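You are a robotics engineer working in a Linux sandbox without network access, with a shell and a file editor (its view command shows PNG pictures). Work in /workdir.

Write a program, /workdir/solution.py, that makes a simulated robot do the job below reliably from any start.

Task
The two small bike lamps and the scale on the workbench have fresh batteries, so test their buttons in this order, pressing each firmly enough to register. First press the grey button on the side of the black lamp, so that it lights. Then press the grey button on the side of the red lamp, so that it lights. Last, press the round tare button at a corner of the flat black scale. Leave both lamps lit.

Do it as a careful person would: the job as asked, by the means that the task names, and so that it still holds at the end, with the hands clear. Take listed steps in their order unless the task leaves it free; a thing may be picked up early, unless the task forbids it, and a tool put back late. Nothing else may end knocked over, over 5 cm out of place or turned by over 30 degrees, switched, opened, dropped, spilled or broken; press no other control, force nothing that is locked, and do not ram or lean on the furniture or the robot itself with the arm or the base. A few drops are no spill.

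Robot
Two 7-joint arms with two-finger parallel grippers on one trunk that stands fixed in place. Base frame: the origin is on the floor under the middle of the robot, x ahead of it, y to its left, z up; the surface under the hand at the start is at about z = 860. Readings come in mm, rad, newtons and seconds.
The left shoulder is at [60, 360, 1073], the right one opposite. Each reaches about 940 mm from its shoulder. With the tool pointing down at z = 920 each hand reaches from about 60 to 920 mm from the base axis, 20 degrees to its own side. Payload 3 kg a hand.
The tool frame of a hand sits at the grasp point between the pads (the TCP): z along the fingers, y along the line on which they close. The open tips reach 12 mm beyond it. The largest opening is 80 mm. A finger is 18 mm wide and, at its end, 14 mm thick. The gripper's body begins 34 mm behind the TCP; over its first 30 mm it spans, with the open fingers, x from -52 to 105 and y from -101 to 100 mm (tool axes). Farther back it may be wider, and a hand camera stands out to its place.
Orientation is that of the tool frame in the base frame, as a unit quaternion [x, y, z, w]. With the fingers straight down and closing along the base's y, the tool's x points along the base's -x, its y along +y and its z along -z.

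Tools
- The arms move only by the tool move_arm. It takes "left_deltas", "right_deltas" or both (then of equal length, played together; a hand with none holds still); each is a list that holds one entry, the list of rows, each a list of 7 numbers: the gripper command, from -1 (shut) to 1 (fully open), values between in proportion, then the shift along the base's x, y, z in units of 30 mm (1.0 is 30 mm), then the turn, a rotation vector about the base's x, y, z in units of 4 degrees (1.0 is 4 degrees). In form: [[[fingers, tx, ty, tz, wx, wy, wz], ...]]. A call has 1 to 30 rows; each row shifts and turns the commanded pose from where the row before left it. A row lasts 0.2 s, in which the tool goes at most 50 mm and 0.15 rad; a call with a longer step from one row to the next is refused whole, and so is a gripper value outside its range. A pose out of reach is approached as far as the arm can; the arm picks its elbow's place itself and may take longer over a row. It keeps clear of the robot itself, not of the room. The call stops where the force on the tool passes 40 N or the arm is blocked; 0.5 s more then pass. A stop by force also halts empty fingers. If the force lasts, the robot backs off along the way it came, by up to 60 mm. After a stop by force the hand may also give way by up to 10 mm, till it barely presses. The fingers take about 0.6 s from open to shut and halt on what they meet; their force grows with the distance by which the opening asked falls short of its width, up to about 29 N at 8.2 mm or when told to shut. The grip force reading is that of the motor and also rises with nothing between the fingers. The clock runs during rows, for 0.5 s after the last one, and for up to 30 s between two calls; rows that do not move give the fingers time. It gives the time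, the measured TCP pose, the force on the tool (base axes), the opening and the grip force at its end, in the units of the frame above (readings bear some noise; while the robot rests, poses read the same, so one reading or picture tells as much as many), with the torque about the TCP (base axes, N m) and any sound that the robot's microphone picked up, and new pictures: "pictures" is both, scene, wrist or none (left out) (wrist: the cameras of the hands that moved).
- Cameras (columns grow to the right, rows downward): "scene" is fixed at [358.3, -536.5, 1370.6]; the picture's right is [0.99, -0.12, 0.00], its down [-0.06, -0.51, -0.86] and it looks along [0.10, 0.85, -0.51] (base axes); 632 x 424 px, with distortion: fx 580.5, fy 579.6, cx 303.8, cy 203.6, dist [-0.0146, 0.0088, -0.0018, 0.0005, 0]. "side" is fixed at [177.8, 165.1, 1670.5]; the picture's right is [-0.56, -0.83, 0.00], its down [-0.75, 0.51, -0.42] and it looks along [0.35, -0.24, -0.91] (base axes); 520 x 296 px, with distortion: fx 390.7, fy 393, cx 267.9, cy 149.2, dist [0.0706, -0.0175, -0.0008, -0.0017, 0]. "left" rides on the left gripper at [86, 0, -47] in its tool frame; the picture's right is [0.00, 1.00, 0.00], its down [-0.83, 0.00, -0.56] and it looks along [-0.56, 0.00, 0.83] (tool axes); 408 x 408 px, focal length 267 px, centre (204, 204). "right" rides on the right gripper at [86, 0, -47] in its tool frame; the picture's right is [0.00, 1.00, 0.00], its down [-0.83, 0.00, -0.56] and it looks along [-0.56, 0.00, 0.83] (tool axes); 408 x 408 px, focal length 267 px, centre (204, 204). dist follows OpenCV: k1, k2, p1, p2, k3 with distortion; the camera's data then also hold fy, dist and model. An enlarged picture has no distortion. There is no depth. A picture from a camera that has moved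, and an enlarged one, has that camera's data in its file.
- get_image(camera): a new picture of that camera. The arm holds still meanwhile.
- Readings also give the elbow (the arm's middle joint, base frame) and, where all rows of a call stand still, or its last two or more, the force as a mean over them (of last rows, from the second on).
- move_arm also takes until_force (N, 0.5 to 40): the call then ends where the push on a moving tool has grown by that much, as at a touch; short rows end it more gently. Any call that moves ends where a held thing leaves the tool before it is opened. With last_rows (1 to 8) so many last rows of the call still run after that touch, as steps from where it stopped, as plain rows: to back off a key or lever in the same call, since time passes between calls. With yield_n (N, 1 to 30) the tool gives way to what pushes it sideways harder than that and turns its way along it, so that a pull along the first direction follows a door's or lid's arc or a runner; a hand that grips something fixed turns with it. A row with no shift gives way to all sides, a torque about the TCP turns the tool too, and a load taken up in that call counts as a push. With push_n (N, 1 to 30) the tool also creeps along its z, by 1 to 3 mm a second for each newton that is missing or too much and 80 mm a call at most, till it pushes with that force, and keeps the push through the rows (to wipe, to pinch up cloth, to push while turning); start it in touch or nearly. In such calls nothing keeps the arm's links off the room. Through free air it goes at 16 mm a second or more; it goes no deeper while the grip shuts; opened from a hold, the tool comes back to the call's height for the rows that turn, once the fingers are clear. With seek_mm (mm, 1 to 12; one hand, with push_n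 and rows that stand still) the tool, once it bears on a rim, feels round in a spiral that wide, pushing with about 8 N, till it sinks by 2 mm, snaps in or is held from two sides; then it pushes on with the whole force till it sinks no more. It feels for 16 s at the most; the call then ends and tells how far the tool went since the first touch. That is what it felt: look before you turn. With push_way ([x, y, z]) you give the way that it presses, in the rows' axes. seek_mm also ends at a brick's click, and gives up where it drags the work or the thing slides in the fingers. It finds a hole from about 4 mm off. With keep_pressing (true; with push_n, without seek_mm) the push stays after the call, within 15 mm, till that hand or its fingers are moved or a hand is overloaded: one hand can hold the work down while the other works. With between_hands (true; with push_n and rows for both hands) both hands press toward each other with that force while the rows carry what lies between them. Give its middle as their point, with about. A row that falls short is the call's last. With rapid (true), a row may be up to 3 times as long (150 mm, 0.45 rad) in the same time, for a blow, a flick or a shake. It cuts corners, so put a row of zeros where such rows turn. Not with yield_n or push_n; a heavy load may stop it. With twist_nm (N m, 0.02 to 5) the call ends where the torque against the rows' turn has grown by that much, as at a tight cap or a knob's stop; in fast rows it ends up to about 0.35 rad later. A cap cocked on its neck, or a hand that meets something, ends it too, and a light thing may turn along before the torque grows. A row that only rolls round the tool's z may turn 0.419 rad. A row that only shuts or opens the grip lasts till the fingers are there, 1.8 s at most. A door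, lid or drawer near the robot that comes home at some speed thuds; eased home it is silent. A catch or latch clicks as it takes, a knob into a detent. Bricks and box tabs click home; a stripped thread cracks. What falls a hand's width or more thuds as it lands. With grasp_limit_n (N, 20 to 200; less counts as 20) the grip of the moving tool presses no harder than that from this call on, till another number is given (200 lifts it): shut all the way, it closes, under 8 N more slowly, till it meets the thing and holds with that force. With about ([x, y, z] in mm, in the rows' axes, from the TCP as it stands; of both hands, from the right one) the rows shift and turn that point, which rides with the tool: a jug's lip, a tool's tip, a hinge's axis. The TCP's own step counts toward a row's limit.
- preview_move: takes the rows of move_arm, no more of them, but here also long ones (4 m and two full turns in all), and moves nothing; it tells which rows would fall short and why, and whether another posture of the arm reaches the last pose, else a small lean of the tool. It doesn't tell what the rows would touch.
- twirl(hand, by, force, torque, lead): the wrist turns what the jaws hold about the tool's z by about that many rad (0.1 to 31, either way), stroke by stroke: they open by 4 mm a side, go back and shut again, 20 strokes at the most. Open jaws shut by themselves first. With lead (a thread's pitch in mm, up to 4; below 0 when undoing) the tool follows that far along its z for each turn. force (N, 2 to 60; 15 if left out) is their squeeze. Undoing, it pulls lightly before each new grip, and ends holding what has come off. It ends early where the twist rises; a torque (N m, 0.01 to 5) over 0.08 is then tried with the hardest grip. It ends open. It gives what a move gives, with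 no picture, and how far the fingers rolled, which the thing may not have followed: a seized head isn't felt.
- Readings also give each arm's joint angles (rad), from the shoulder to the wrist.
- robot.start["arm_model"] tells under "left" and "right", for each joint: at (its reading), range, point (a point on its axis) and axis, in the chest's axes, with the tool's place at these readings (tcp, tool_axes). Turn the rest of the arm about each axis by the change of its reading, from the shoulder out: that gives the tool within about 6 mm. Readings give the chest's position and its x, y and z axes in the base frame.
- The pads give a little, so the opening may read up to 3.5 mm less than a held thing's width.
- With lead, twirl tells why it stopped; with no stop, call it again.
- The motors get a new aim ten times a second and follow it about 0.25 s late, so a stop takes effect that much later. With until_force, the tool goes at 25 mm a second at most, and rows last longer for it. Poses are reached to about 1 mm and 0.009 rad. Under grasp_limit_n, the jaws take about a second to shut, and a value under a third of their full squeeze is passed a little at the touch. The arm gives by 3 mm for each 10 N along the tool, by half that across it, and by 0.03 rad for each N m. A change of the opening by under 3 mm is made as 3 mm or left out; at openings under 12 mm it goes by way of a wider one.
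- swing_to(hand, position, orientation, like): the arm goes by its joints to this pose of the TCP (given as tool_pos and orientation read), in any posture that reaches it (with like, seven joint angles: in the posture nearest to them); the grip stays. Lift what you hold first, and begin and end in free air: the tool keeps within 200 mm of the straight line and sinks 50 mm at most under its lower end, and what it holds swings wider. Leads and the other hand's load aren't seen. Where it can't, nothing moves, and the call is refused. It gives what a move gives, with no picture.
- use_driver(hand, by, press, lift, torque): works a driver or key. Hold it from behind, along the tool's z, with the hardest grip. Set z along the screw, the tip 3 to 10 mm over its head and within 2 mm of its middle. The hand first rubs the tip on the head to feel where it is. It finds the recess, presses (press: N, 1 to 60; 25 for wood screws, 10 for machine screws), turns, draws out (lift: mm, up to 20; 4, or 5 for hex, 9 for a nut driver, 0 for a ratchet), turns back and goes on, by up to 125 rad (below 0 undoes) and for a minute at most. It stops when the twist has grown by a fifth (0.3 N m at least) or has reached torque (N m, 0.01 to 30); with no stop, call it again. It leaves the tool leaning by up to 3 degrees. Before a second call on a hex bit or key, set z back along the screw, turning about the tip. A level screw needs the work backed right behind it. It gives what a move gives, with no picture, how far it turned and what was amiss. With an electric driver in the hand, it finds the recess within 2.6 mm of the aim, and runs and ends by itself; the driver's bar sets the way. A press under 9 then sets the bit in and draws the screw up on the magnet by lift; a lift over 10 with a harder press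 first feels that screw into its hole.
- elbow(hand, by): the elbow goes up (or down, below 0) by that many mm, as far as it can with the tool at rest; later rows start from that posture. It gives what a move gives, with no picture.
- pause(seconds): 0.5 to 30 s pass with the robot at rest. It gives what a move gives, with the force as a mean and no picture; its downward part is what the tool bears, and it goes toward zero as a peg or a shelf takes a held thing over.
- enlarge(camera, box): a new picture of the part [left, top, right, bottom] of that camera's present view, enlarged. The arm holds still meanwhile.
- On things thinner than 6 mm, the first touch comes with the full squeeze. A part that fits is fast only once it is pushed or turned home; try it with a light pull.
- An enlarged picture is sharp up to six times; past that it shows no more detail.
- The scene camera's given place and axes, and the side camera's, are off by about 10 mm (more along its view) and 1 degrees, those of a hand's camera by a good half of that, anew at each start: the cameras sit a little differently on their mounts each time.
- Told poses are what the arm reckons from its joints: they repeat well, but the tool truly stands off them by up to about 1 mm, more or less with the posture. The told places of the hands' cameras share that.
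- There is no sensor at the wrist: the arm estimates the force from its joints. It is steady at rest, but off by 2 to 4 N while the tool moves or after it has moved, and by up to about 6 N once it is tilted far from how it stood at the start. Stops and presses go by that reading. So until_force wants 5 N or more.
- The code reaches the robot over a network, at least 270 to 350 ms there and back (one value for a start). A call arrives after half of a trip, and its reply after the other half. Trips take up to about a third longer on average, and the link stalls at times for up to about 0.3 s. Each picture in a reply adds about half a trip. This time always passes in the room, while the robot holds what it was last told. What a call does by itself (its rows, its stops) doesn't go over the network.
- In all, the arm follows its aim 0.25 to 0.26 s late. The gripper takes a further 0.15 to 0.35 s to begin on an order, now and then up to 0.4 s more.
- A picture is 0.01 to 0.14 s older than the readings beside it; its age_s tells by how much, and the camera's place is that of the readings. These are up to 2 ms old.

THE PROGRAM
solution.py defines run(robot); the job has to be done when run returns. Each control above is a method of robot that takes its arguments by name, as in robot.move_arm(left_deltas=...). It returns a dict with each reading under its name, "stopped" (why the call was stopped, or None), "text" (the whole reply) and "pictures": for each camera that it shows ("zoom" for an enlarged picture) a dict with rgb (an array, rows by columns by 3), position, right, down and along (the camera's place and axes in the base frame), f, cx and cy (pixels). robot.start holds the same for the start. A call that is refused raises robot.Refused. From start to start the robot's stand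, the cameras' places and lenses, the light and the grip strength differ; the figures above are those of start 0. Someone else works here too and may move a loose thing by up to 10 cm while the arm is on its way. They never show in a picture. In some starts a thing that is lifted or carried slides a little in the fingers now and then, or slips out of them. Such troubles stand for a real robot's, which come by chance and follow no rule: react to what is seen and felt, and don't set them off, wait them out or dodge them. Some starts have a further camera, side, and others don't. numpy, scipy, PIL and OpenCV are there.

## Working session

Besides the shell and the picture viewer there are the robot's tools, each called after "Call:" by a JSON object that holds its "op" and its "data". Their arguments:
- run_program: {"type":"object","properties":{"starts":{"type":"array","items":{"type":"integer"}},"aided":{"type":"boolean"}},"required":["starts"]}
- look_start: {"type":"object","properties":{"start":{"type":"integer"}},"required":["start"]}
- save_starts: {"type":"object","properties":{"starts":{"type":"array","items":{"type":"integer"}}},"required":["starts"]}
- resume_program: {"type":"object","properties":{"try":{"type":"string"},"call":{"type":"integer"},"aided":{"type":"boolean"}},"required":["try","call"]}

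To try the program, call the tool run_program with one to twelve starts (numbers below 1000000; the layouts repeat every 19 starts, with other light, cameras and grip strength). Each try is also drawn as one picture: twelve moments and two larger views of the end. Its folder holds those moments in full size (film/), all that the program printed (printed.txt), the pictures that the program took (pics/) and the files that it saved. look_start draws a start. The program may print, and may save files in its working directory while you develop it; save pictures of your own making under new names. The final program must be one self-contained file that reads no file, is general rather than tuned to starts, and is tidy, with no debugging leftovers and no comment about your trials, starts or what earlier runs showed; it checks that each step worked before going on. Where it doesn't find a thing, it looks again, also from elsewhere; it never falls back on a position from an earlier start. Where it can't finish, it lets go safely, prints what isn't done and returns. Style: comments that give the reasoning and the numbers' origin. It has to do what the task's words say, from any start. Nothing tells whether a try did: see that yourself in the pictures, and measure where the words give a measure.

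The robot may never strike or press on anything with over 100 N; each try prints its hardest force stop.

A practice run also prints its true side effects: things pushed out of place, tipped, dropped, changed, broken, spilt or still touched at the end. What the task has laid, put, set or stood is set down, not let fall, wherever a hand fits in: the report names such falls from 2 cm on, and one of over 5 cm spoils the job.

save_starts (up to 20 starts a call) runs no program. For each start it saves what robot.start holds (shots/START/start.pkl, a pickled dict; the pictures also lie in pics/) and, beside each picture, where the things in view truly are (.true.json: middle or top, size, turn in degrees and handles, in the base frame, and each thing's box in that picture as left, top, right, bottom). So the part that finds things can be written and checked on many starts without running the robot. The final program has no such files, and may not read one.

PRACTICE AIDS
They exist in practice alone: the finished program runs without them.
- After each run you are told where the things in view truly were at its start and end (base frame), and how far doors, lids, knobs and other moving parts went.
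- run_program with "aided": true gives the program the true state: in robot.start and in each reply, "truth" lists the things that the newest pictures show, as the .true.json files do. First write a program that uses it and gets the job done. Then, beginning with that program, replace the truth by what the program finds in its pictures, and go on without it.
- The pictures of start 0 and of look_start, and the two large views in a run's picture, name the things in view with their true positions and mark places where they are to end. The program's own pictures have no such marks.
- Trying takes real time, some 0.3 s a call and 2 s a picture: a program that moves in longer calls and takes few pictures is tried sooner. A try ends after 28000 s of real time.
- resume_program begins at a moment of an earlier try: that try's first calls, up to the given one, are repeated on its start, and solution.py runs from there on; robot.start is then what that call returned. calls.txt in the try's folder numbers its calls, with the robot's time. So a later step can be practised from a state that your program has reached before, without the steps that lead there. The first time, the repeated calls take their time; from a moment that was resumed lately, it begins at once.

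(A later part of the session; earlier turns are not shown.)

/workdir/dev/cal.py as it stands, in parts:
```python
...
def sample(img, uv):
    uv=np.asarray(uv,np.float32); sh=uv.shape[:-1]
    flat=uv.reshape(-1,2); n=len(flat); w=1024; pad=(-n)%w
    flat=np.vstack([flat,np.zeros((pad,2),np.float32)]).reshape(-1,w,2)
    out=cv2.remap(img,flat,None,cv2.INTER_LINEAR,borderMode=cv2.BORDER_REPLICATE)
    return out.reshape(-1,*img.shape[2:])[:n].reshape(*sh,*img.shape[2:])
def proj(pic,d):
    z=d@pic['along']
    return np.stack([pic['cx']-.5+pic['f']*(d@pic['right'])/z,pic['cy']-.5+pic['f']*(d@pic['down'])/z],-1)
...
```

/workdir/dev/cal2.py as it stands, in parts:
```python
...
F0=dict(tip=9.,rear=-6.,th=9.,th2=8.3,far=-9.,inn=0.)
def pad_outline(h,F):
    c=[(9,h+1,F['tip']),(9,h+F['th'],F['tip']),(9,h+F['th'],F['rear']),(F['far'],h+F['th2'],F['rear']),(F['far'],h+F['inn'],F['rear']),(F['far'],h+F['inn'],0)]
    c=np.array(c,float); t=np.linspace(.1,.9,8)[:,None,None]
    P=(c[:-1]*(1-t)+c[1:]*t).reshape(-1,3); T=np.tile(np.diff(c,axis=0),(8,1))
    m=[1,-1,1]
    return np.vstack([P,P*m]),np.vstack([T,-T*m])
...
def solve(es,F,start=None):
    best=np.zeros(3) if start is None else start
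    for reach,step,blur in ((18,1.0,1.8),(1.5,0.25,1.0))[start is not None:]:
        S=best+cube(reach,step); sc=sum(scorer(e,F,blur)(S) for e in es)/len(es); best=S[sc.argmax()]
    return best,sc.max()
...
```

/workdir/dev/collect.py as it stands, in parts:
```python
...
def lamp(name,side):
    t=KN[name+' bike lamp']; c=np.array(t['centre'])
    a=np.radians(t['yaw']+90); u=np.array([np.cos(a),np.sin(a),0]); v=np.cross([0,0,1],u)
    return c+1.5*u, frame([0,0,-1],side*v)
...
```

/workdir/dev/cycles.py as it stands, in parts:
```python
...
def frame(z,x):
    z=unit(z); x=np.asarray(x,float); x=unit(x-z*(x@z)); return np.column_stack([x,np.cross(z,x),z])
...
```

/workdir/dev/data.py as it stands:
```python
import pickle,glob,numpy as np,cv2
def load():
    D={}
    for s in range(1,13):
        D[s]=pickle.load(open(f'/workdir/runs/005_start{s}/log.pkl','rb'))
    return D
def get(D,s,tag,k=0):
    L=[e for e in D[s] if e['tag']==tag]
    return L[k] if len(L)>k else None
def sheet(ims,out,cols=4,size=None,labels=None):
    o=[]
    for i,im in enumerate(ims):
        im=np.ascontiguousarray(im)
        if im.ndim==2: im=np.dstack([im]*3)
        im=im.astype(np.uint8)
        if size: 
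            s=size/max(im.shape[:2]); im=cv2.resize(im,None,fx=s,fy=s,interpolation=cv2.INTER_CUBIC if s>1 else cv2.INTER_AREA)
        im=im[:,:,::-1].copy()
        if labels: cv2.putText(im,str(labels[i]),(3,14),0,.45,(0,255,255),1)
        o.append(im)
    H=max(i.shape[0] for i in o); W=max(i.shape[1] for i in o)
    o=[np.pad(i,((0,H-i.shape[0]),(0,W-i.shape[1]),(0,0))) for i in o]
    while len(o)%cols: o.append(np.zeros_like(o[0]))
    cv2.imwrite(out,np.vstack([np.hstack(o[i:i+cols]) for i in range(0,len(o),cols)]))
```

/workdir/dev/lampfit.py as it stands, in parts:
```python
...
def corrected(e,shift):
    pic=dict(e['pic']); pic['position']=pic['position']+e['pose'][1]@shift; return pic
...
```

```bash
cd /workdir/dev && cat > t.py <<'EOF'
from cal2 import *
from data import *
D=load(); N=pickle.load(open('shifts2.pkl','rb')); F=dict(F0,tip=8.25,th2=9.3)
ims=[];lab=[]
for k in [(1,'left'),(7,'left'),(12,'left'),(12,'right')]:
    es=[e for e in D[k[0]] if e['hand']==k[1] and e['opening']>79 and 'zoom' not in e['tag'] and 'down' not in e['tag']][:4]
    for e in es:
        s,sc=solve([e],F); print(k,e['tag'],s,round(sc,2))
        P,T=pad_outline(e['opening']/2,F); p,R=e['pose']; uv=proj(e['pic'],(P-s)@R.T+p-e['pic']['position'])
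        im=cv2.resize(e['pic']['rgb'],None,fx=2,fy=2,interpolation=cv2.INTER_CUBIC)
        for q in uv: cv2.circle(im,tuple((q*2+.5).round().astype(int)),1,(0,255,0),-1)
        ims.append(im[520:]); lab.append(f"{k} {e['tag']}")
    print('sum',solve(es,F),solve(es[:2],F))
sheet(ims[:8]+ims[12:14],'../view/a.png',2,None,lab[:8]+lab[12:14])
EOF
python3 t.py
```

```text
(1, 'left') start [-2.75 -1.5   2.  ] 0.85
(1, 'left') park [-2.5  -1.75  2.  ] 0.81
(1, 'left') survey_scale [-3.  -1.5 -3. ] 0.54
(1, 'left') surveylit [-3.  -2.   2.5] 0.78
sum (array([-3.  , -1.75,  2.25]), np.float32(0.70434624)) (array([-2.75, -1.75,  2.  ]), np.float32(0.8180238))
(7, 'left') start [ 5.75  2.5  -1.5 ] 0.75
(7, 'left') park [ 6.    2.5  -1.75] 0.85
(7, 'left') survey_scale [ 6.25  2.25 -1.75] 0.7
(7, 'left') surveylit [13.25  7.25 -5.5 ] 0.65
sum (array([ 6. ,  2.5, -1.5]), np.float32(0.7278401)) (array([ 6.  ,  2.5 , -1.75]), np.float32(0.7965288))
(12, 'left') start [ 2.    0.25 -0.25] 0.81
(12, 'left') park [ 2.25  0.   -1.  ] 0.87
(12, 'left') survey_scale [1.75 0.   0.  ] 0.67
(12, 'left') surveylit [2.   0.25 0.  ] 0.75
sum (array([ 2.  ,  0.  , -0.25]), np.float32(0.7186912)) (array([ 2.25,  0.  , -0.75]), np.float32(0.7801917))
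(12, 'right') start [-4.5   5.    6.75] 0.69
(12, 'right') park [-4.5   5.    7.25] 0.57
(12, 'right') survey [-4.75  4.75  7.  ] 0.64
(12, 'right') hover_front [-4.75  6.25  4.75] 0.77
sum (array([-4.75,  5.  ,  7.  ]), np.float32(0.51025194)) (array([-4.5 ,  5.  ,  6.75]), np.float32(0.61596036))
```

View /workdir/view/a.png

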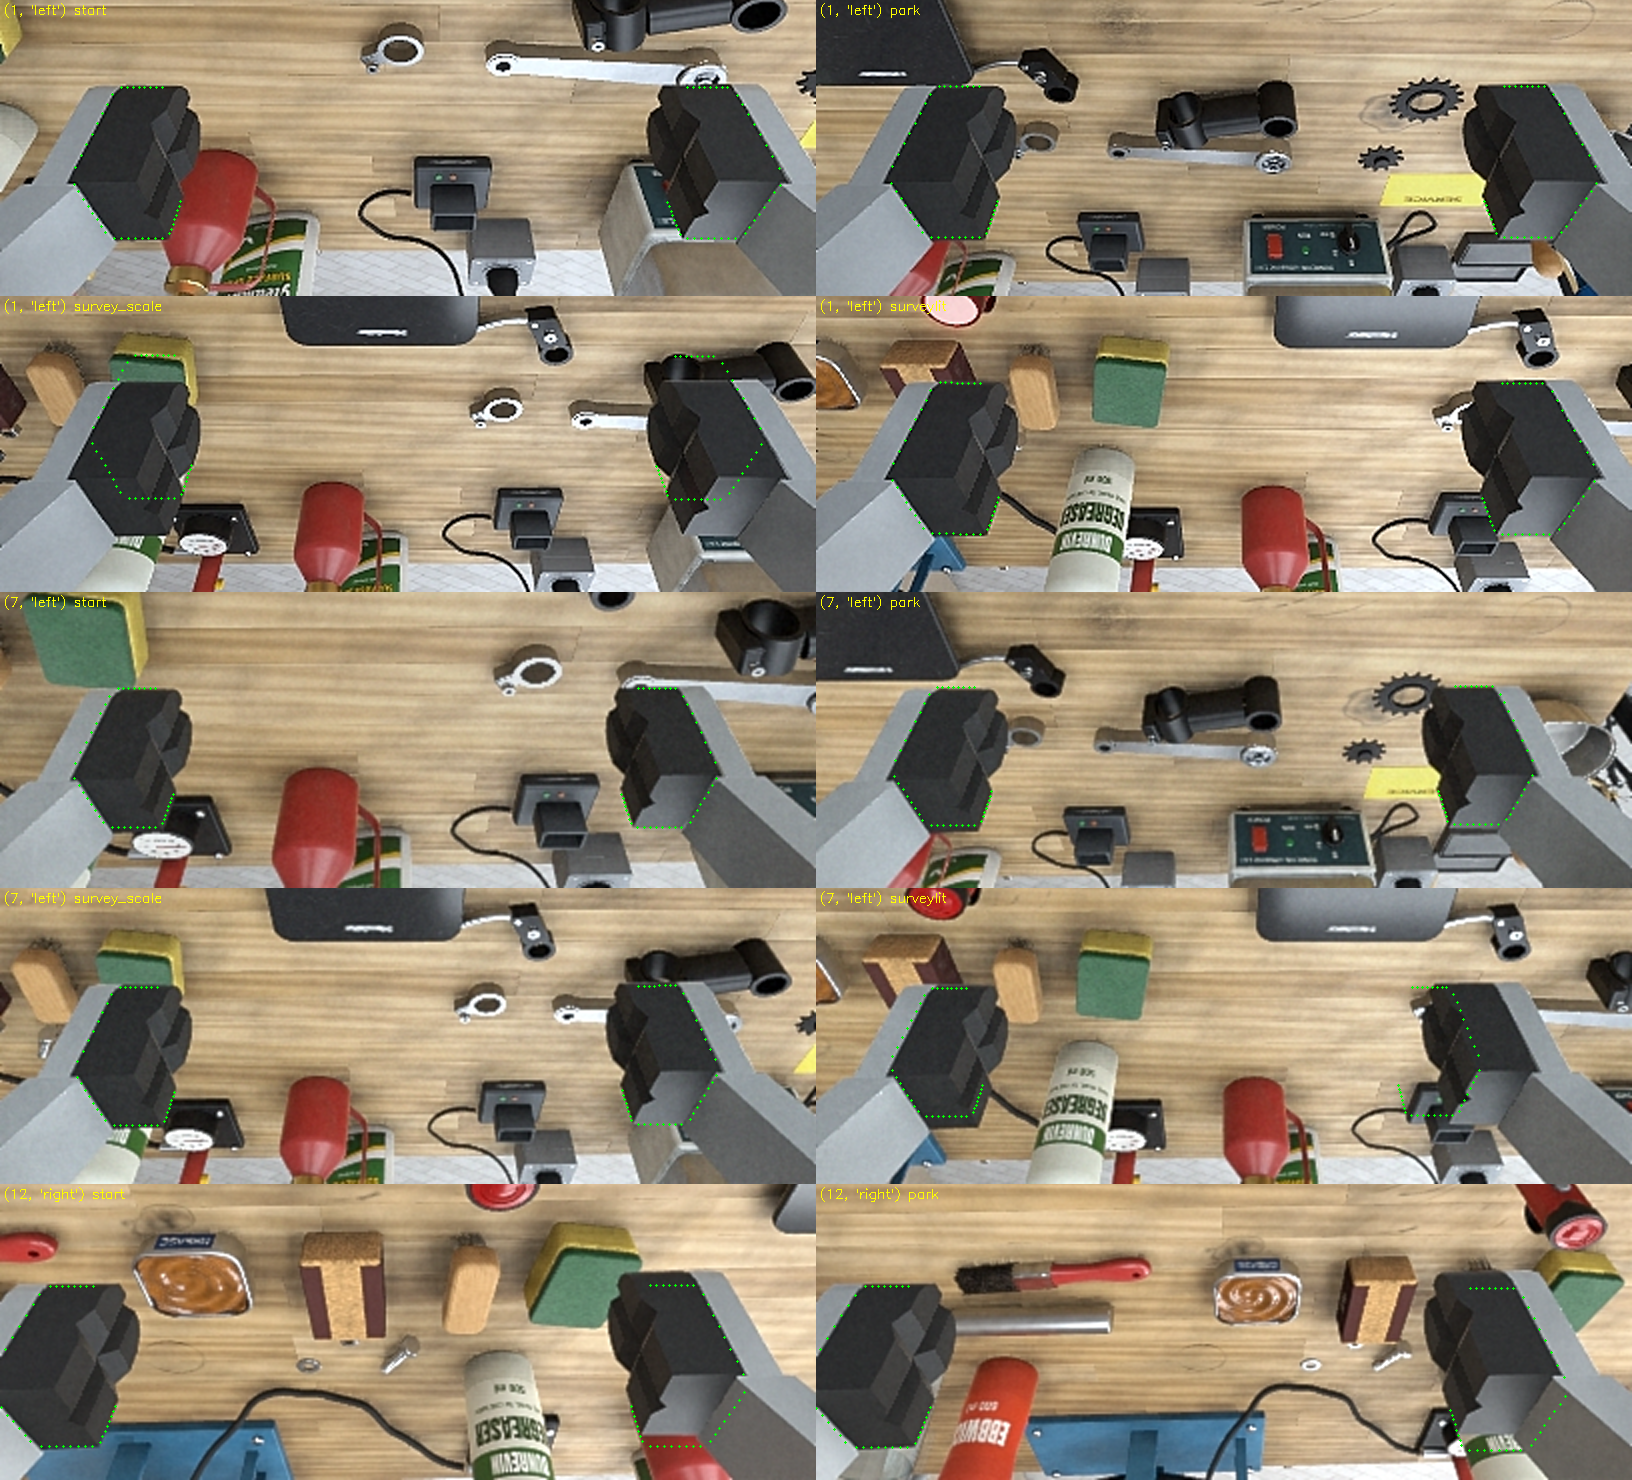

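```bash
cd /workdir && python3 -c "
import pickle,numpy as np
s=pickle.load(open('shots/0/start.pkl','rb'))
print(s.keys())
for h in ('left','right'):
    m=s['arm_model'][h]
    print(h, m if not isinstance(m,dict) else {k:(v if k!='joints' else [(j['at'],j['range']) for j in v]) for k,v in m.items()})
for k in range(19):
    s=pickle.load(open(f'shots/{k}/start.pkl','rb')); print(k,s['left_tool_pos'],s['right_tool_pos'],list(s['pictures']),s['chest position'])
"; grep -n "preview" -r runs/*/printed.txt | head -3; sed -n 1,12p runs/005_start1/calls.txt | cut -c1-200
```

```text
dict_keys(['stopped', 'text', 'clock', 'left_tool_pos', 'left_orientation', 'left_wrist_force', 'left_wrist_torque', 'left_opening', 'left_grasp_force', 'left_joint angles', 'left_elbow', 'right_tool_pos', 'right_orientation', 'right_wrist_force', 'right_wrist_torque', 'right_opening', 'right_grasp_force', 'right_joint angles', 'right_elbow', 'chest position', 'chest axes', 'pictures', 'arm_model'])
left {'at': [0.10664, -0.17523, 0.09809, 2.1485, 0.01745, 1.16693, 0.19635], 'range': [[-2.86234, 2.86234], [-1.72788, 1.72788], [-2.86234, 2.86234], [0.10472, 3.03687], [-2.86234, 2.86234], [-0.57596, 3.12414], [-3.64774, 2.07694]], 'point': [[60.0, 360.0, 0.0], [60.0, 360.0, 0.0], [5.2, 365.9, 311.2], [84.7, 349.2, 325.5], [462.6, 272.6, 250.7], [462.6, 272.6, 250.7], [549.0, 255.6, 143.7]], 'axis': [[0.0, 0.0, -1.0], [0.1064, 0.9943, 0.0], [0.1734, -0.0186, -0.9847], [0.2018, 0.9793, 0.0171], [-0.9022, 0.1791, 0.3924], [0.1952, 0.9808, 0.0011], [-0.0008, -0.0009, 1.0]], 'slides': [False, False, False, False, False, False, False], 'tcp': [549.1, 255.7, 43.7], 'tool_axes': [[-1.0, 0.0002, -0.0008], [0.0002, 1.0, 0.0009], [0.0008, 0.0009, -1.0]]}
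right {'at': [0.38485, -0.15708, 0.09041, 2.14047, 0.01518, 1.15733, 0.4681], 'range': [[-2.86234, 2.86234], [-1.72788, 1.72788], [-2.86234, 2.86234], [0.10472, 3.03687], [-2.86234, 2.86234], [-0.57596, 3.12414], [-3.64774, 2.07694]], 'point': [[60.0, -360.0, 0.0], [60.0, -360.0, 0.0], [14.2, -378.6, 312.1], [86.6, -341.2, 325.0], [429.5, -166.5, 246.3], [429.5, -166.5, 246.3], [508.1, -126.8, 139.3]], 'axis': [[0.0, 0.0, 1.0], [-0.3754, 0.9269, 0.0], [-0.145, -0.0587, 0.9877], [-0.4564, 0.8897, -0.0141], [0.8174, 0.413, -0.4015], [-0.451, 0.8925, -0.0001], [0.0003, 0.0, -1.0]], 'slides': [False, False, False, False, False, False, False], 'tcp': [508.1, -126.8, 39.3], 'tool_axes': [[-1.0, 0.0002, -0.0003], [0.0002, 1.0, 0.0], [0.0003, 0.0, -1.0]]}
0 [548.9, 255.4, 1116.7] [508.2, -126.9, 1112.4] ['scene', 'right', 'left', 'side'] [-0.0, 0.1, 1072.9]
1 [621.1, 253.0, 1116.8] [519.9, -249.9, 1114.2] ['scene', 'right', 'left', 'side'] [-0.0, 0.2, 1073.0]
2 [602.2, 275.4, 1084.8] [486.5, -173.3, 1170.3] ['scene', 'right', 'left', 'side'] [-0.1, 0.1, 1073.0]
3 [589.6, 310.3, 1111.0] [550.8, -231.5, 1145.6] ['scene', 'right', 'left', 'side'] [-0.0, -0.1, 1072.9]
4 [499.4, 120.3, 1086.4] [497.7, -295.8, 1133.4] ['scene', 'right', 'left', 'side'] [-0.1, 0.2, 1072.9]
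5 [655.3, 199.9, 1125.0] [479.4, -266.0, 1112.2] ['scene', 'right', 'left', 'side'] [-0.2, -0.0, 1072.8]
6 [459.2, 273.4, 1161.8] [669.1, -160.7, 1140.2] ['scene', 'right', 'left', 'side'] [-0.0, 0.1, 1073.0]
7 [615.6, 129.8, 1094.9] [463.3, -272.4, 1116.1] ['scene', 'right', 'left', 'side'] [-0.0, -0.1, 1073.0]
8 [619.5, 270.9, 1159.9] [566.6, -203.0, 1149.2] ['scene', 'right', 'left', 'side'] [-0.2, -0.1, 1073.1]
9 [541.5, 313.7, 1095.7] [638.5, -275.4, 1135.5] ['scene', 'right', 'left', 'side'] [0.1, 0.0, 1073.0]
10 [572.7, 216.7, 1092.6] [557.0, -286.6, 1150.6] ['scene', 'right', 'left', 'side'] [0.0, -0.1, 1072.8]
11 [577.2, 192.0, 1094.8] [475.6, -248.7, 1152.7] ['scene', 'right', 'left', 'side'] [0.0, 0.1, 1073.2]
12 [494.6, 177.6, 1106.8] [535.5, -246.5, 1099.3] ['scene', 'right', 'left', 'side'] [-0.0, 0.2, 1073.1]
13 [565.4, 260.3, 1084.2] [592.2, -221.0, 1159.0] ['scene', 'right', 'left', 'side'] [0.1, -0.0, 1073.1]
14 [654.8, 212.9, 1065.5] [474.2, -235.3, 1089.1] ['scene', 'right', 'left', 'side'] [0.1, -0.1, 1073.1]
15 [643.1, 265.1, 1099.5] [618.3, -281.1, 1146.2] ['scene', 'right', 'left', 'side'] [0.1, 0.2, 1072.8]
16 [517.4, 263.9, 1165.1] [555.1, -247.3, 1114.7] ['scene', 'right', 'left', 'side'] [0.1, 0.0, 1073.0]
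17 [532.4, 224.5, 1164.6] [622.2, -214.2, 1122.9] ['scene', 'right', 'left', 'side'] [-0.1, 0.1, 1073.0]
18 [568.2, 231.1, 1155.2] [569.0, -218.6, 1160.4] ['scene', 'right', 'left', 'side'] [0.0, 0.1, 1072.9]
1 2.3 s move_arm
2 2.7 s get_image
3 5.1 s move_arm
4 5.4 s get_image
5 9.0 s move_arm
6 9.4 s get_image
7 10.0 s enlarge
8 10.5 s enlarge
9 14.3 s move_arm
10 14.6 s get_image
11 16.0 s move_arm
12 16.3 s get_image
```

```bash
cd /workdir/dev && cat > t.py <<'EOF'
from lf3 import *
from data import *
D=load(); N=pickle.load(open('shifts2.pkl','rb'))
ims=[];lab=[]
for s,tag in [(1,'hover_tare'),(1,'hoverlit_tare'),(10,'survey'),(9,'survey'),(4,'low_tare'),(7,'survey_scale')]:
    e=get(D,s,tag); pic=corrected(e,N[s,e['hand']]); c=np.array(e['truth']['kitchen scale tare button']['centre'])
    X,Y=np.meshgrid(np.arange(-40,50,.25),np.arange(-40,130,.25),indexing='ij')
    P=np.stack([c[0]+X,c[1]+Y,0*X+879],-1)
    im=sample(pic['rgb'],proj(pic,P-pic['position']))
    im[160,::8]=(255,0,0); im[::8,160]=(255,0,0)
    for k in range(0,im.shape[1],40): im[:6,k]=(255,0,0)
    for k in range(0,im.shape[0],40): im[k,:6]=(255,0,0)
    ims.append(im); lab.append(f'{s} {tag}')
sheet(ims,'../view/a.png',2,None,lab)
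sheet([get(D,s,t)['pic']['rgb'] for s,t in [(1,'down_front'),(3,'down_front'),(9,'down_rear'),(2,'down_rear')]],'../view/b.png',4)
EOF
python3 t.py
```

```text
(no output)
```

View /workdir/view/a.png

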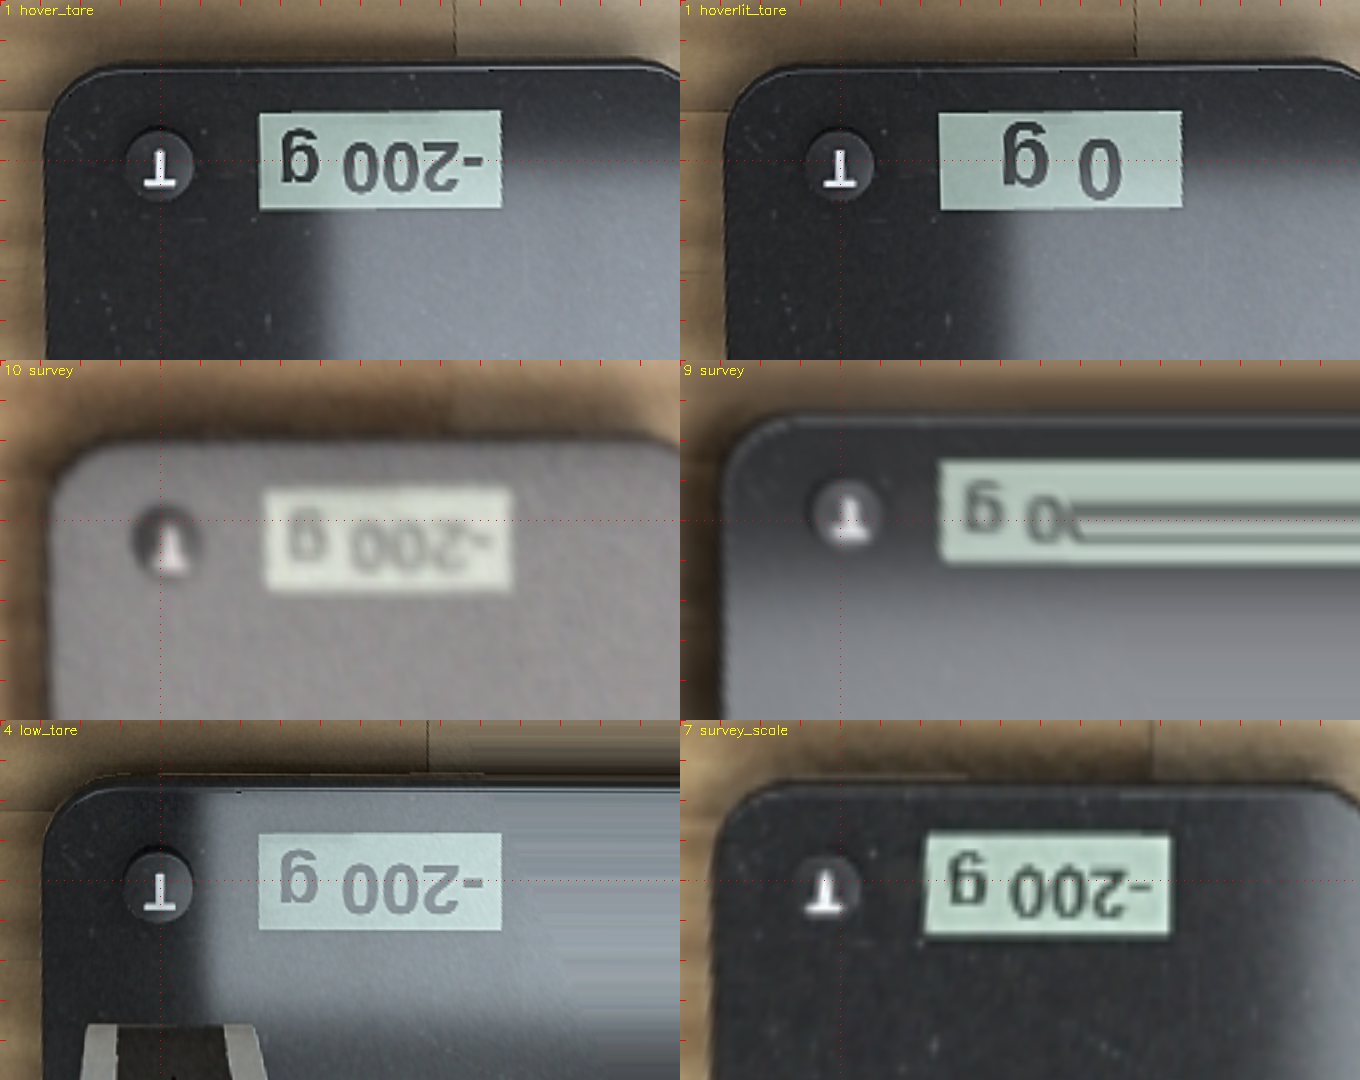

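View /workdir/view/b.png

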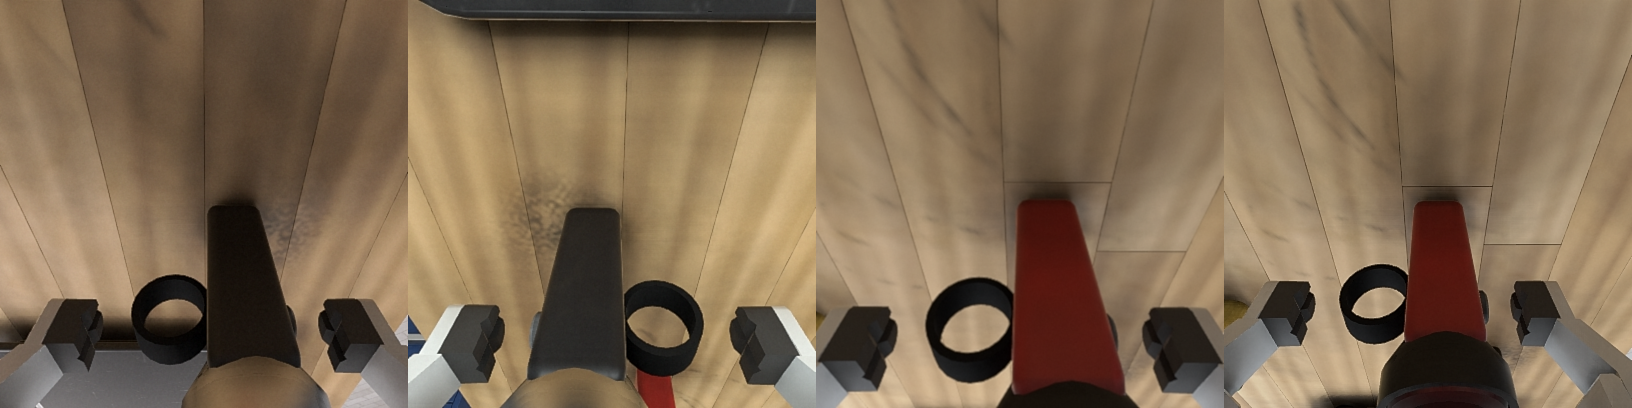

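```bash
cd /workdir && cat > dev/sol.py <<'EOF'
"""Light the black bike lamp, then the red one, then tare the scale.

The lamps stand upright and are so light that a poke would tip them. So a hand
comes down over a lamp until its palm steadies the top, and pinches the lamp
between its button and the mounting ring opposite. The tare button is pressed
from above with shut fingers. Everything is found in the hand cameras, whose
mounts are first measured against the hands' own finger pads.

Lengths are in mm, angles in rad, places in the base frame.
"""
from collections import namedtuple

import cv2
import numpy as np
from scipy.spatial.transform import Rotation

BENCH = 860.0  # height of the bench top, as given

# The lamp, measured in close pictures. Its own frame has the origin under the
# middle of the lens and x from the button (at -17) to the ring (out to +39).
LAMP_HEIGHT = 88.0
LENS_HEIGHT = 85.5
HEAD_RADIUS = 19.5
PINCH_MIDDLE = 10.5  # halfway between the button's face and the ring's far side

# The scale, measured likewise: a 17 mm button with a white T, and in line with
# it a display of 60 by 24 mm.
TARE_TOP = BENCH + 21.0
DISPLAY_TOP = BENCH + 19.0
DISPLAY_OFFSET = 55.0

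# The gripper, as given: tips and palm along the tool's z, and the body's outline.
TIP, PALM = 12.0, 34.0
BODY_X, BODY_Y = (-52.0, 105.0), 101.0
OPEN = 80.0

Lamp = namedtuple("Lamp", "xy turn lit")  # turn: heading from button to ring
Tare = namedtuple("Tare", "xy zero")  # zero: the display reads "0 g"


def heading(angle):
    return np.array([np.cos(angle), np.sin(angle)])


def wrap(angle):
    return (angle + np.pi) % (2 * np.pi) - np.pi


def about_z(angle):
    c, s = np.cos(angle), np.sin(angle)
    return np.array([[c, -s, 0], [s, c, 0], [0, 0, 1]])


def at_height(xy, z):
    xy = np.asarray(xy, float)
    return np.concatenate([xy, np.full(xy.shape[:-1] + (1,), float(z))], axis=-1)


def grid(*axes):
    return np.stack(np.meshgrid(*axes, indexing="ij"), axis=-1)


def circle(radius, count):
    return radius * heading((np.arange(count) + 0.5) * 2 * np.pi / count).T


# ---------------------------------------------------------------- pictures

def sample(image, uv, outside=0.0):
    """The image's values at an array of (column, row) places."""
    flat = np.asarray(uv, np.float32).reshape(-1, 2)
    rows = np.resize(flat, (-(-len(flat) // 1024), 1024, 2))  # remap wants a 2-D map
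    values = cv2.remap(image, rows, None, cv2.INTER_LINEAR, borderValue=outside)
    return values.ravel()[:len(flat)].reshape(np.shape(uv)[:-1])


def pixels(picture, points):
    """Where points in the camera's own axes (right, down, along) show."""
    depth = np.maximum(points[..., 2:], 1.0)
    return picture["f"] * points[..., :2] / depth + [picture["cx"] - 0.5, picture["cy"] - 0.5]


def peaks(score, apart, count):
    """Indices of the highest local maxima of a 2-D map."""
    score = score.astype(np.float32)
    work, found = score.copy(), []
    for _ in range(count):
        i, j = np.unravel_index(work.argmax(), work.shape)
        found.append((i, j))
        work[max(i - apart, 0):i + apart + 1, max(j - apart, 0):j + apart + 1] = -np.inf
    return found


# A hand camera's picture, with the hand's pose and opening at that moment.
Shot = namedtuple("Shot", "picture tcp axes opening")


def camera_axes(picture):
    return np.array([picture["right"], picture["down"], picture["along"]], float)


def fit_mount(shots):
    """How the camera sits on the hand: (shift in its own axes, roll, fit 0..1).

    The told place is off by up to 15 mm, too much for a 12 mm button. But the
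    open fingers' dark pads are in every picture at a known place, so we move the
    camera until their outline fits. What is left (the tilt) is about 1 mm at the
    lamp, as it stands right by the pads.
    """
    # The brightest value over several pictures drops dark things behind the pads.
    grey = np.log(np.max([s.picture["rgb"].mean(axis=2) for s in shots], axis=0) + 12).astype(np.float32)
    picture, tcp, axes, opening = shots[-1]
    # One pad's outline as the camera sees it (tool axes): the block is 18 wide
    # and 9 thick, and runs from 6 behind the TCP to the chamfer at its tip.
    corners = np.array([(9, 1, 8.3), (9, 9, 8.3), (9, 9, -6), (-9, 9, -6), (-9, 0, -6), (-9, 0, 0)], float)
    corners[:, 1] += opening / 2
    share = np.linspace(0.1, 0.9, 8)[:, None, None]
    points = (corners[:-1] * (1 - share) + corners[1:] * share).reshape(-1, 3)
    ways = np.tile(np.diff(corners, axis=0), (len(share), 1))
    points, ways = np.vstack([points, points * [1, -1, 1]]), np.vstack([ways, ways * [-1, 1, -1]])
    seen = (points @ axes.T + tcp - picture["position"]) @ camera_axes(picture).T
    along = pixels(picture, seen + 0.01 * ways @ axes.T @ camera_axes(picture).T) - pixels(picture, seen)
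    outward = along[:, ::-1] * [1, -1] / np.linalg.norm(along, axis=1, keepdims=True)

    best = (0.0, np.zeros(3), 0.0)
    for reach, step, roll_step, blur in ((18, 1.2, 0.02, 2.0), (1.5, 0.25, 0.007, 1.0)):
        smooth = cv2.GaussianBlur(grey, (0, 0), blur)
        shifts = best[1] + grid(*[np.arange(-reach, reach + 0.01, step)] * 3).reshape(-1, 3)
        tried = []
        for roll in best[2] + roll_step * np.arange(-2, 3):
            uv = pixels(picture, (seen - shifts[:, None]) @ about_z(roll).T)
            rise = sample(smooth, uv + blur * outward, np.nan) - sample(smooth, uv - blur * outward, np.nan)
            fit = np.nan_to_num(np.tanh(rise / 0.4)).mean(axis=1)  # capped, so every edge counts
            tried.append((fit.max(), shifts[fit.argmax()], roll))
        best = max(tried, key=lambda t: t[0])
    return best[1], best[2], best[0]


class View:
    """A picture with its true camera pose and, for each pixel, colour evidence.

    Evidence runs from -1 (no) to 1 (yes). It is taken from ratios, against the
    wood in the same picture, so that exposure and colour cast drop out. Each
    threshold lies about halfway between the wood and the colour sought.
    """

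    def __init__(self, shot, shift, roll):
        self.picture = shot.picture
        told = camera_axes(shot.picture)
        self.position = np.asarray(shot.picture["position"], float) + shift @ told
        self.axes = about_z(roll) @ told

        rgb = cv2.GaussianBlur(shot.picture["rgb"].astype(np.float32), (0, 0), 0.6)
        r, g, b = np.log(rgb + 8).transpose(2, 0, 1)
        value, warmth, rose = np.maximum(np.maximum(r, g), b), r - b, r - 2 * g + b
        wood = (warmth > min(0.25, np.percentile(warmth, 80))) & (r - g < 0.5)
        self.light = g - np.median(g[wood])  # log brightness; the wood is 0
        self.green = g - (r + b) / 2

        # The fingers hide the bench and look much like the black lamp.
        clear = np.ones(g.shape, np.float32)
        for side in (1, -1):
            finger = [(x, side * (shot.opening / 2 + y), z) for x in (-10, 10)
                      for y, z in ((-1, 13), (15, 13), (-1, -7), (21, -5), (55, -30), (20, -30))]
            uv = self.project(np.array(finger) @ shot.axes.T + shot.tcp)
            cv2.fillConvexPoly(clear, cv2.convexHull(uv.astype(np.int32)), 0.0)

        def evidence(excess):
            return (np.clip(excess, -1, 1) * clear).astype(np.float32)

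        self.red = evidence((r - g - 0.62) / 0.25)
        self.dark = evidence(np.minimum((np.median(value[wood]) - 0.8 - value) / 0.25, -self.red))
        self.pale = evidence(np.minimum((0.55 * np.median(warmth[wood]) - warmth) / 0.12, -self.dark))
        self.pink = evidence(np.minimum((rose - np.median(rose[wood]) - 0.2) / 0.12, -self.dark))

    def project(self, points):
        return pixels(self.picture, (points - self.position) @ self.axes.T)

    def read(self, image, xy, z, outside=0.0):
        """An image's values at places in the level plane at height z."""
        return sample(image, self.project(at_height(xy, z)), outside)


def bench_grid(step):
    """Places on the bench, as far as the arms can work."""
    return grid(np.arange(300, 880, step), np.arange(-600, 600, step)).astype(float)


# ---------------------------------------------------------------- the lamps

def lamp_parts():
    """Each part of a lamp as an array of convex pieces, in the lamp's frame."""
    def stack(*layers):
        return np.vstack([at_height(outline, z) for outline, z in layers])

    body = circle(5, 12) + np.sign(circle(5, 12)) * [7, 10.5]  # 24 by 31, rounded
    head = circle(HEAD_RADIUS, 24)
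    button = [(x, y, 52 + z) for x in (-13, -16) for y, z in circle(5.5, 12)]
    ring = np.stack([at_height(circle(r, 12) + [25, 0], z) for r in (11.5, 13) for z in (46, 55)], axis=1)
    return {
        "body": stack((body, 0), (body, 72))[None],
        "button": np.array([button]),
        "ring": np.concatenate([ring, np.roll(ring, 1, axis=0)], axis=1),
        "head": stack((circle(17, 24), 72), (head, 78), (head, LENS_HEIGHT))[None],
        "rim": stack((head, LENS_HEIGHT))[None],
        "lens": stack((circle(16, 24), LENS_HEIGHT))[None],
    }


PARTS = lamp_parts()


def part_evidence(view, colour):
    """For each part, how much each pixel looks like it."""
    if colour == "red":
        return {"body": view.red, "button": view.pale, "ring": view.dark, "head": view.dark,
                "rim": np.maximum(view.dark, np.maximum(view.pale, view.pink)), "lens": view.pink}
    # The black lamp's head is bare metal: its side mirrors the wood and tells nothing.
    return {"body": view.dark, "button": view.pale, "ring": view.dark, "head": 0 * view.dark,
            "rim": view.pale, "lens": view.pale}


class LampFit:
    """Draws a lamp into a patch of the view, and scores how well the colours agree."""
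    SIZE, MM_PER_PIXEL = 200, 0.7  # room for the whole lamp from any side

    def __init__(self, view, colour, xy):
        self.view = view
        middle = at_height(xy, BENCH + 50)
        depth = (middle - view.position) @ view.axes[2]
        self.zoom = depth / view.picture["f"] / self.MM_PER_PIXEL
        self.origin = view.project(middle) - self.SIZE / 2 / self.zoom
        uv = self.origin + grid(*[np.arange(self.SIZE)] * 2)[..., ::-1] / self.zoom
        self.evidence = {part: sample(image, uv) for part, image in part_evidence(view, colour).items()}
        # Label 0 is the background and the last one a 3 mm margin round the lamp.
        # Dark in that margin counts against a pose, else the ring would fit
        # anywhere on the scale or in a deep shadow.
        margin = -np.maximum(self.evidence["ring"], 0)
        self.layers = np.stack([0 * margin, *(self.evidence[part] for part in PARTS), margin])

    def draw(self, pose):
        labels = np.zeros((self.SIZE, self.SIZE), np.uint8)
        ring_side = (self.view.position[:2] - pose[:2]) @ heading(pose[2])
        if abs(ring_side) < 12:  # between the body's two faces: it hides a bit of both
            far_to_near = ["ring", "button", "body"]
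        else:
            far_to_near = ["button", "body", "ring"][::1 if ring_side > 0 else -1]
        for part in far_to_near + ["head", "rim", "lens"]:
            uv = self.view.project(PARTS[part] @ about_z(pose[2]).T + at_height(pose[:2], BENCH))
            for piece in ((uv - self.origin) * self.zoom * 16).astype(np.int32):
                cv2.fillConvexPoly(labels, cv2.convexHull(piece), list(PARTS).index(part) + 1, shift=4)
        labels[(cv2.dilate(labels, np.ones((9, 9), np.uint8)) > 0) & (labels == 0)] = len(PARTS) + 1
        return labels

    def score(self, pose):
        labels = self.draw(pose)
        return self.layers[(labels[labels > 0], *np.nonzero(labels))].sum()

    def climb(self, pose, steps):
        """Improve (x, y, turn) by ever smaller steps; 0.06 rad moves the ring by 1.5 mm."""
        best = self.score(pose)
        for step in steps:
            improved = True
            while improved:
                improved = False
                for move in np.vstack([np.diag([1, 1, 0.06]), -np.diag([1, 1, 0.06])]) * step:
                    score = self.score(pose + move)
                    if score > best:
                        best, pose, improved = score, pose + move, True
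        return best, pose

    def agreement(self, pose):
        """Mean evidence of each part that shows, and that of the body's colour in the margin."""
        labels = self.draw(pose)
        means = {part: self.evidence[part][labels == i + 1].mean() if (labels == i + 1).sum() > 40 else 0.0
                 for i, part in enumerate(PARTS)}
        means["margin"] = self.evidence["body"][labels == len(PARTS) + 1].mean()
        return means


def lamp_candidates(view, colour):
    """Places where a narrow column of the body's colour carries the lens's colour."""
    evidence = part_evidence(view, colour)
    places = bench_grid(4)
    away = places - view.position[:2]
    away /= np.linalg.norm(away, axis=-1, keepdims=True) + 1e-9
    across = away[..., ::-1] * [1, -1]

    def column(offsets):
        return np.mean([view.read(evidence["body"], places - 12 * away + side * across, BENCH + z)
                        for side in offsets for z in (5, 20, 35)], axis=0)

    lens = np.mean([view.read(evidence["lens"], places + spot, BENCH + LENS_HEIGHT)
                    for spot in circle(12, 8)], axis=0)
    score = np.minimum(column((-8, 0, 8)), lens) - 0.4 * column((-26, 26))
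    score = cv2.GaussianBlur(score, (0, 0), 1)
    return [places[i] for i in peaks(score, 8, 4) if score[i] > 0.4]


def lens_stats(view, xy):
    light = view.read(view.light, xy + np.vstack([circle(r, 24) for r in (3, 5, 7, 9, 11, 13)]), BENCH + LENS_HEIGHT)
    return np.percentile(light, [5, 50, 95])


def find_lamp(view, colour, debug=None):
    found = []
    for xy in lamp_candidates(view, colour):
        fit = LampFit(view, colour, xy)
        tried = [fit.climb(np.array([*xy, turn]), (3,)) for turn in np.arange(12) * np.pi / 6]
        tried.sort(key=lambda t: -t[0])
        score, pose = max((fit.climb(pose, (1.5, 0.7, 0.3)) for _, pose in tried[:3]), key=lambda t: t[0])
        if debug is not None:
            debug.append((pose, score, fit.agreement(pose), lens_stats(view, pose[:2])))
    return found
EOF
cat > dev/t_mount.py <<'EOF'
from sol import *
from data import *
import time
D=load(); N=pickle.load(open('shifts2.pkl','rb')); out={}
def shot(e): return Shot(e['pic'],*e['pose'],e['opening'])
e=get(D,1,'survey');z=get(D,1,'surveyzoom_front'); print(camera_axes(e['pic'])-camera_axes(z['pic']),z['pic']['f'],z['pic']['cx'])
for s,h in N:
    es=[e for e in D[s] if e['hand']==h and e['opening']>79 and 'zoom' not in e['tag'] and 'down' not in e['tag']]
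    tri=es[:2]+[e for e in es if e['tag'] in('survey','survey_scale')][:1]
    t=time.time(); sh,roll,fit=fit_mount([shot(e) for e in tri]); t=time.time()-t
    A=camera_axes(tri[-1]['pic'])@tri[-1]['pose'][1]
    o=[fit_mount([shot(e) for e in q]) for q in (es[:2],es[-3:],es[:1])]
    print(s,h,(sh@A).round(1),'vs old',(sh@A-N[s,h]).round(1),'roll',round(np.degrees(roll),1),'fit',round(float(fit),2),'others',[(round(np.abs(x[0]-sh).max(),1).item(),round(float(x[2]),2)) for x in o],round(t,1))
    out[s,h]=(sh,roll)
pickle.dump(out,open('mounts.pkl','wb'))
EOF
cd dev && python3 t_mount.py
```

```text
[[ 0.e+00  0.e+00 -3.e-04]
 [ 1.e-04  2.e-04 -2.e-04]
 [-2.e-04 -2.e-04 -1.e-04]] 1087.9 265.2
1 left [-2.9 -1.2  2.1] vs old [0.  0.4 0.1] roll -0.4 fit 0.8 others [(0.2, 0.78), (0.9, 0.75), (0.5, 0.67)] 0.9
1 right [-1.2 -2.7 -1.1] vs old [-1.2  0.6 -0.4] roll 0.0 fit 0.76 others [(0.5, 0.74), (1.6, 0.86), (0.9, 0.63)] 0.7
2 left [ 0.8 -0.9 -5. ] vs old [-0.3 -0.6  0. ] roll 0.0 fit 0.8 others [(0.7, 0.8), (0.9, 0.77), (2.1, 0.57)] 0.7
2 right [  1.7   5.5 -10.5] vs old [-1.3 -0.   0.2] roll 0.0 fit 0.83 others [(0.5, 0.81), (1.2, 0.84), (0.5, 0.72)] 0.7
3 left [-1.6 -1.5  3.6] vs old [0.5 0.8 0.6] roll 0.0 fit 0.75 others [(0.2, 0.73), (0.5, 0.75), (0.4, 0.73)] 0.7
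3 right [-6.6 -1.2  0.7] vs old [-0.6  0.8  0.2] roll 0.4 fit 0.79 others [(0.5, 0.76), (1.2, 0.86), (0.2, 0.71)] 0.8
4 left [-1.7 -5.5 -6.4] vs old [0.  0.5 0.6] roll 0.0 fit 0.83 others [(1.0, 0.81), (0.5, 0.82), (0.8, 0.8)] 0.7
4 right [-2.1 -0.3 -4.6] vs old [ 0.7 -0.  -0.1] roll 0.4 fit 0.8 others [(0.5, 0.8), (0.8, 0.87), (0.9, 0.73)] 0.7
5 left [ 0.1 -3.1 -2.8] vs old [ 0.1 -0.1 -0.7] roll 0.0 fit 0.74 others [(0.7, 0.73), (1.2, 0.73), (0.8, 0.61)] 0.7
5 right [-5.   1.  -3.7] vs old [-1.5  0.2  0.3] roll 0.0 fit 0.81 others [(0.4, 0.8), (1.2, 0.84), (0.2, 0.79)] 0.7
6 left [-3.   0.2  3.5] vs old [ 0.3  1.6 -0.3] roll -1.1 fit 0.74 others [(0.4, 0.69), (0.4, 0.77), (0.4, 0.63)] 0.7
6 right [ 2.5 -9.1 -2.9] vs old [-0.2 -1.1 -0.4] roll 0.7 fit 0.78 others [(0.9, 0.75), (0.8, 0.86), (6.9, 0.44)] 0.7
7 left [ 6.2  2.7 -1.9] vs old [ 0.1  0.2 -0.1] roll -0.4 fit 0.78 others [(0.5, 0.78), (0.5, 0.76), (0.4, 0.59)] 0.7
7 right [ -5.3   0.9 -10.2] vs old [-0.8  1.2 -0.2] roll 0.0 fit 0.81 others [(0.2, 0.84), (0.9, 0.85), (0.4, 0.83)] 0.7
8 left [ 2.  -2.9  1.3] vs old [-0.3 -0.   0.1] roll 0.0 fit 0.76 others [(0.2, 0.76), (0.2, 0.75), (0.5, 0.74)] 0.7
8 right [ 0.9 -3.4  2.9] vs old [0.7 0.1 0.4] roll 0.0 fit 0.75 others [(0.2, 0.74), (0.9, 0.84), (0.2, 0.59)] 0.7
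9 left [ 0.9 -0.5  1.2] vs old [-0.1  1.4  0.1] roll -0.7 fit 0.78 others [(0.2, 0.69), (0.2, 0.8), (0.1, 0.63)] 0.7
9 right [-10.    0.    8.3] vs old [-0.8  0.8  0.3] roll 0.4 fit 0.75 others [(0.2, 0.74), (1.2, 0.82), (17.0, 0.38)] 0.7
10 left [ 3.3  0.7 -6.1] vs old [ 0.2 -0.5  0.1] roll 0.4 fit 0.77 others [(0.4, 0.77), (0.8, 0.75), (2.4, 0.66)] 0.7
10 right [ 6.3 -1.9 -7.6] vs old [ 0.8 -0.4 -0.4] roll -0.4 fit 0.72 others [(0.5, 0.68), (0.9, 0.79), (0.5, 0.63)] 0.7
11 left [-11.8  -4.6   0.3] vs old [-0.1 -0.3  0.2] roll 0.0 fit 0.77 others [(0.4, 0.74), (0.4, 0.73), (1.9, 0.61)] 0.7
11 right [ 4.1  0.7 -3.9] vs old [ 1.1 -0.6  1.1] roll 0.0 fit 0.8 others [(0.9, 0.79), (1.2, 0.85), (0.7, 0.64)] 0.8
12 left [ 1.7  0.7 -0.3] vs old [-0.3  0.6 -0.2] roll -0.7 fit 0.73 others [(0.9, 0.72), (0.5, 0.75), (0.2, 0.67)] 0.7
12 right [-4.8  6.5  5.8] vs old [-0.   0.2  0.8] roll -1.5 fit 0.68 others [(0.6, 0.67), (1.5, 0.76), (0.2, 0.62)] 0.7
```

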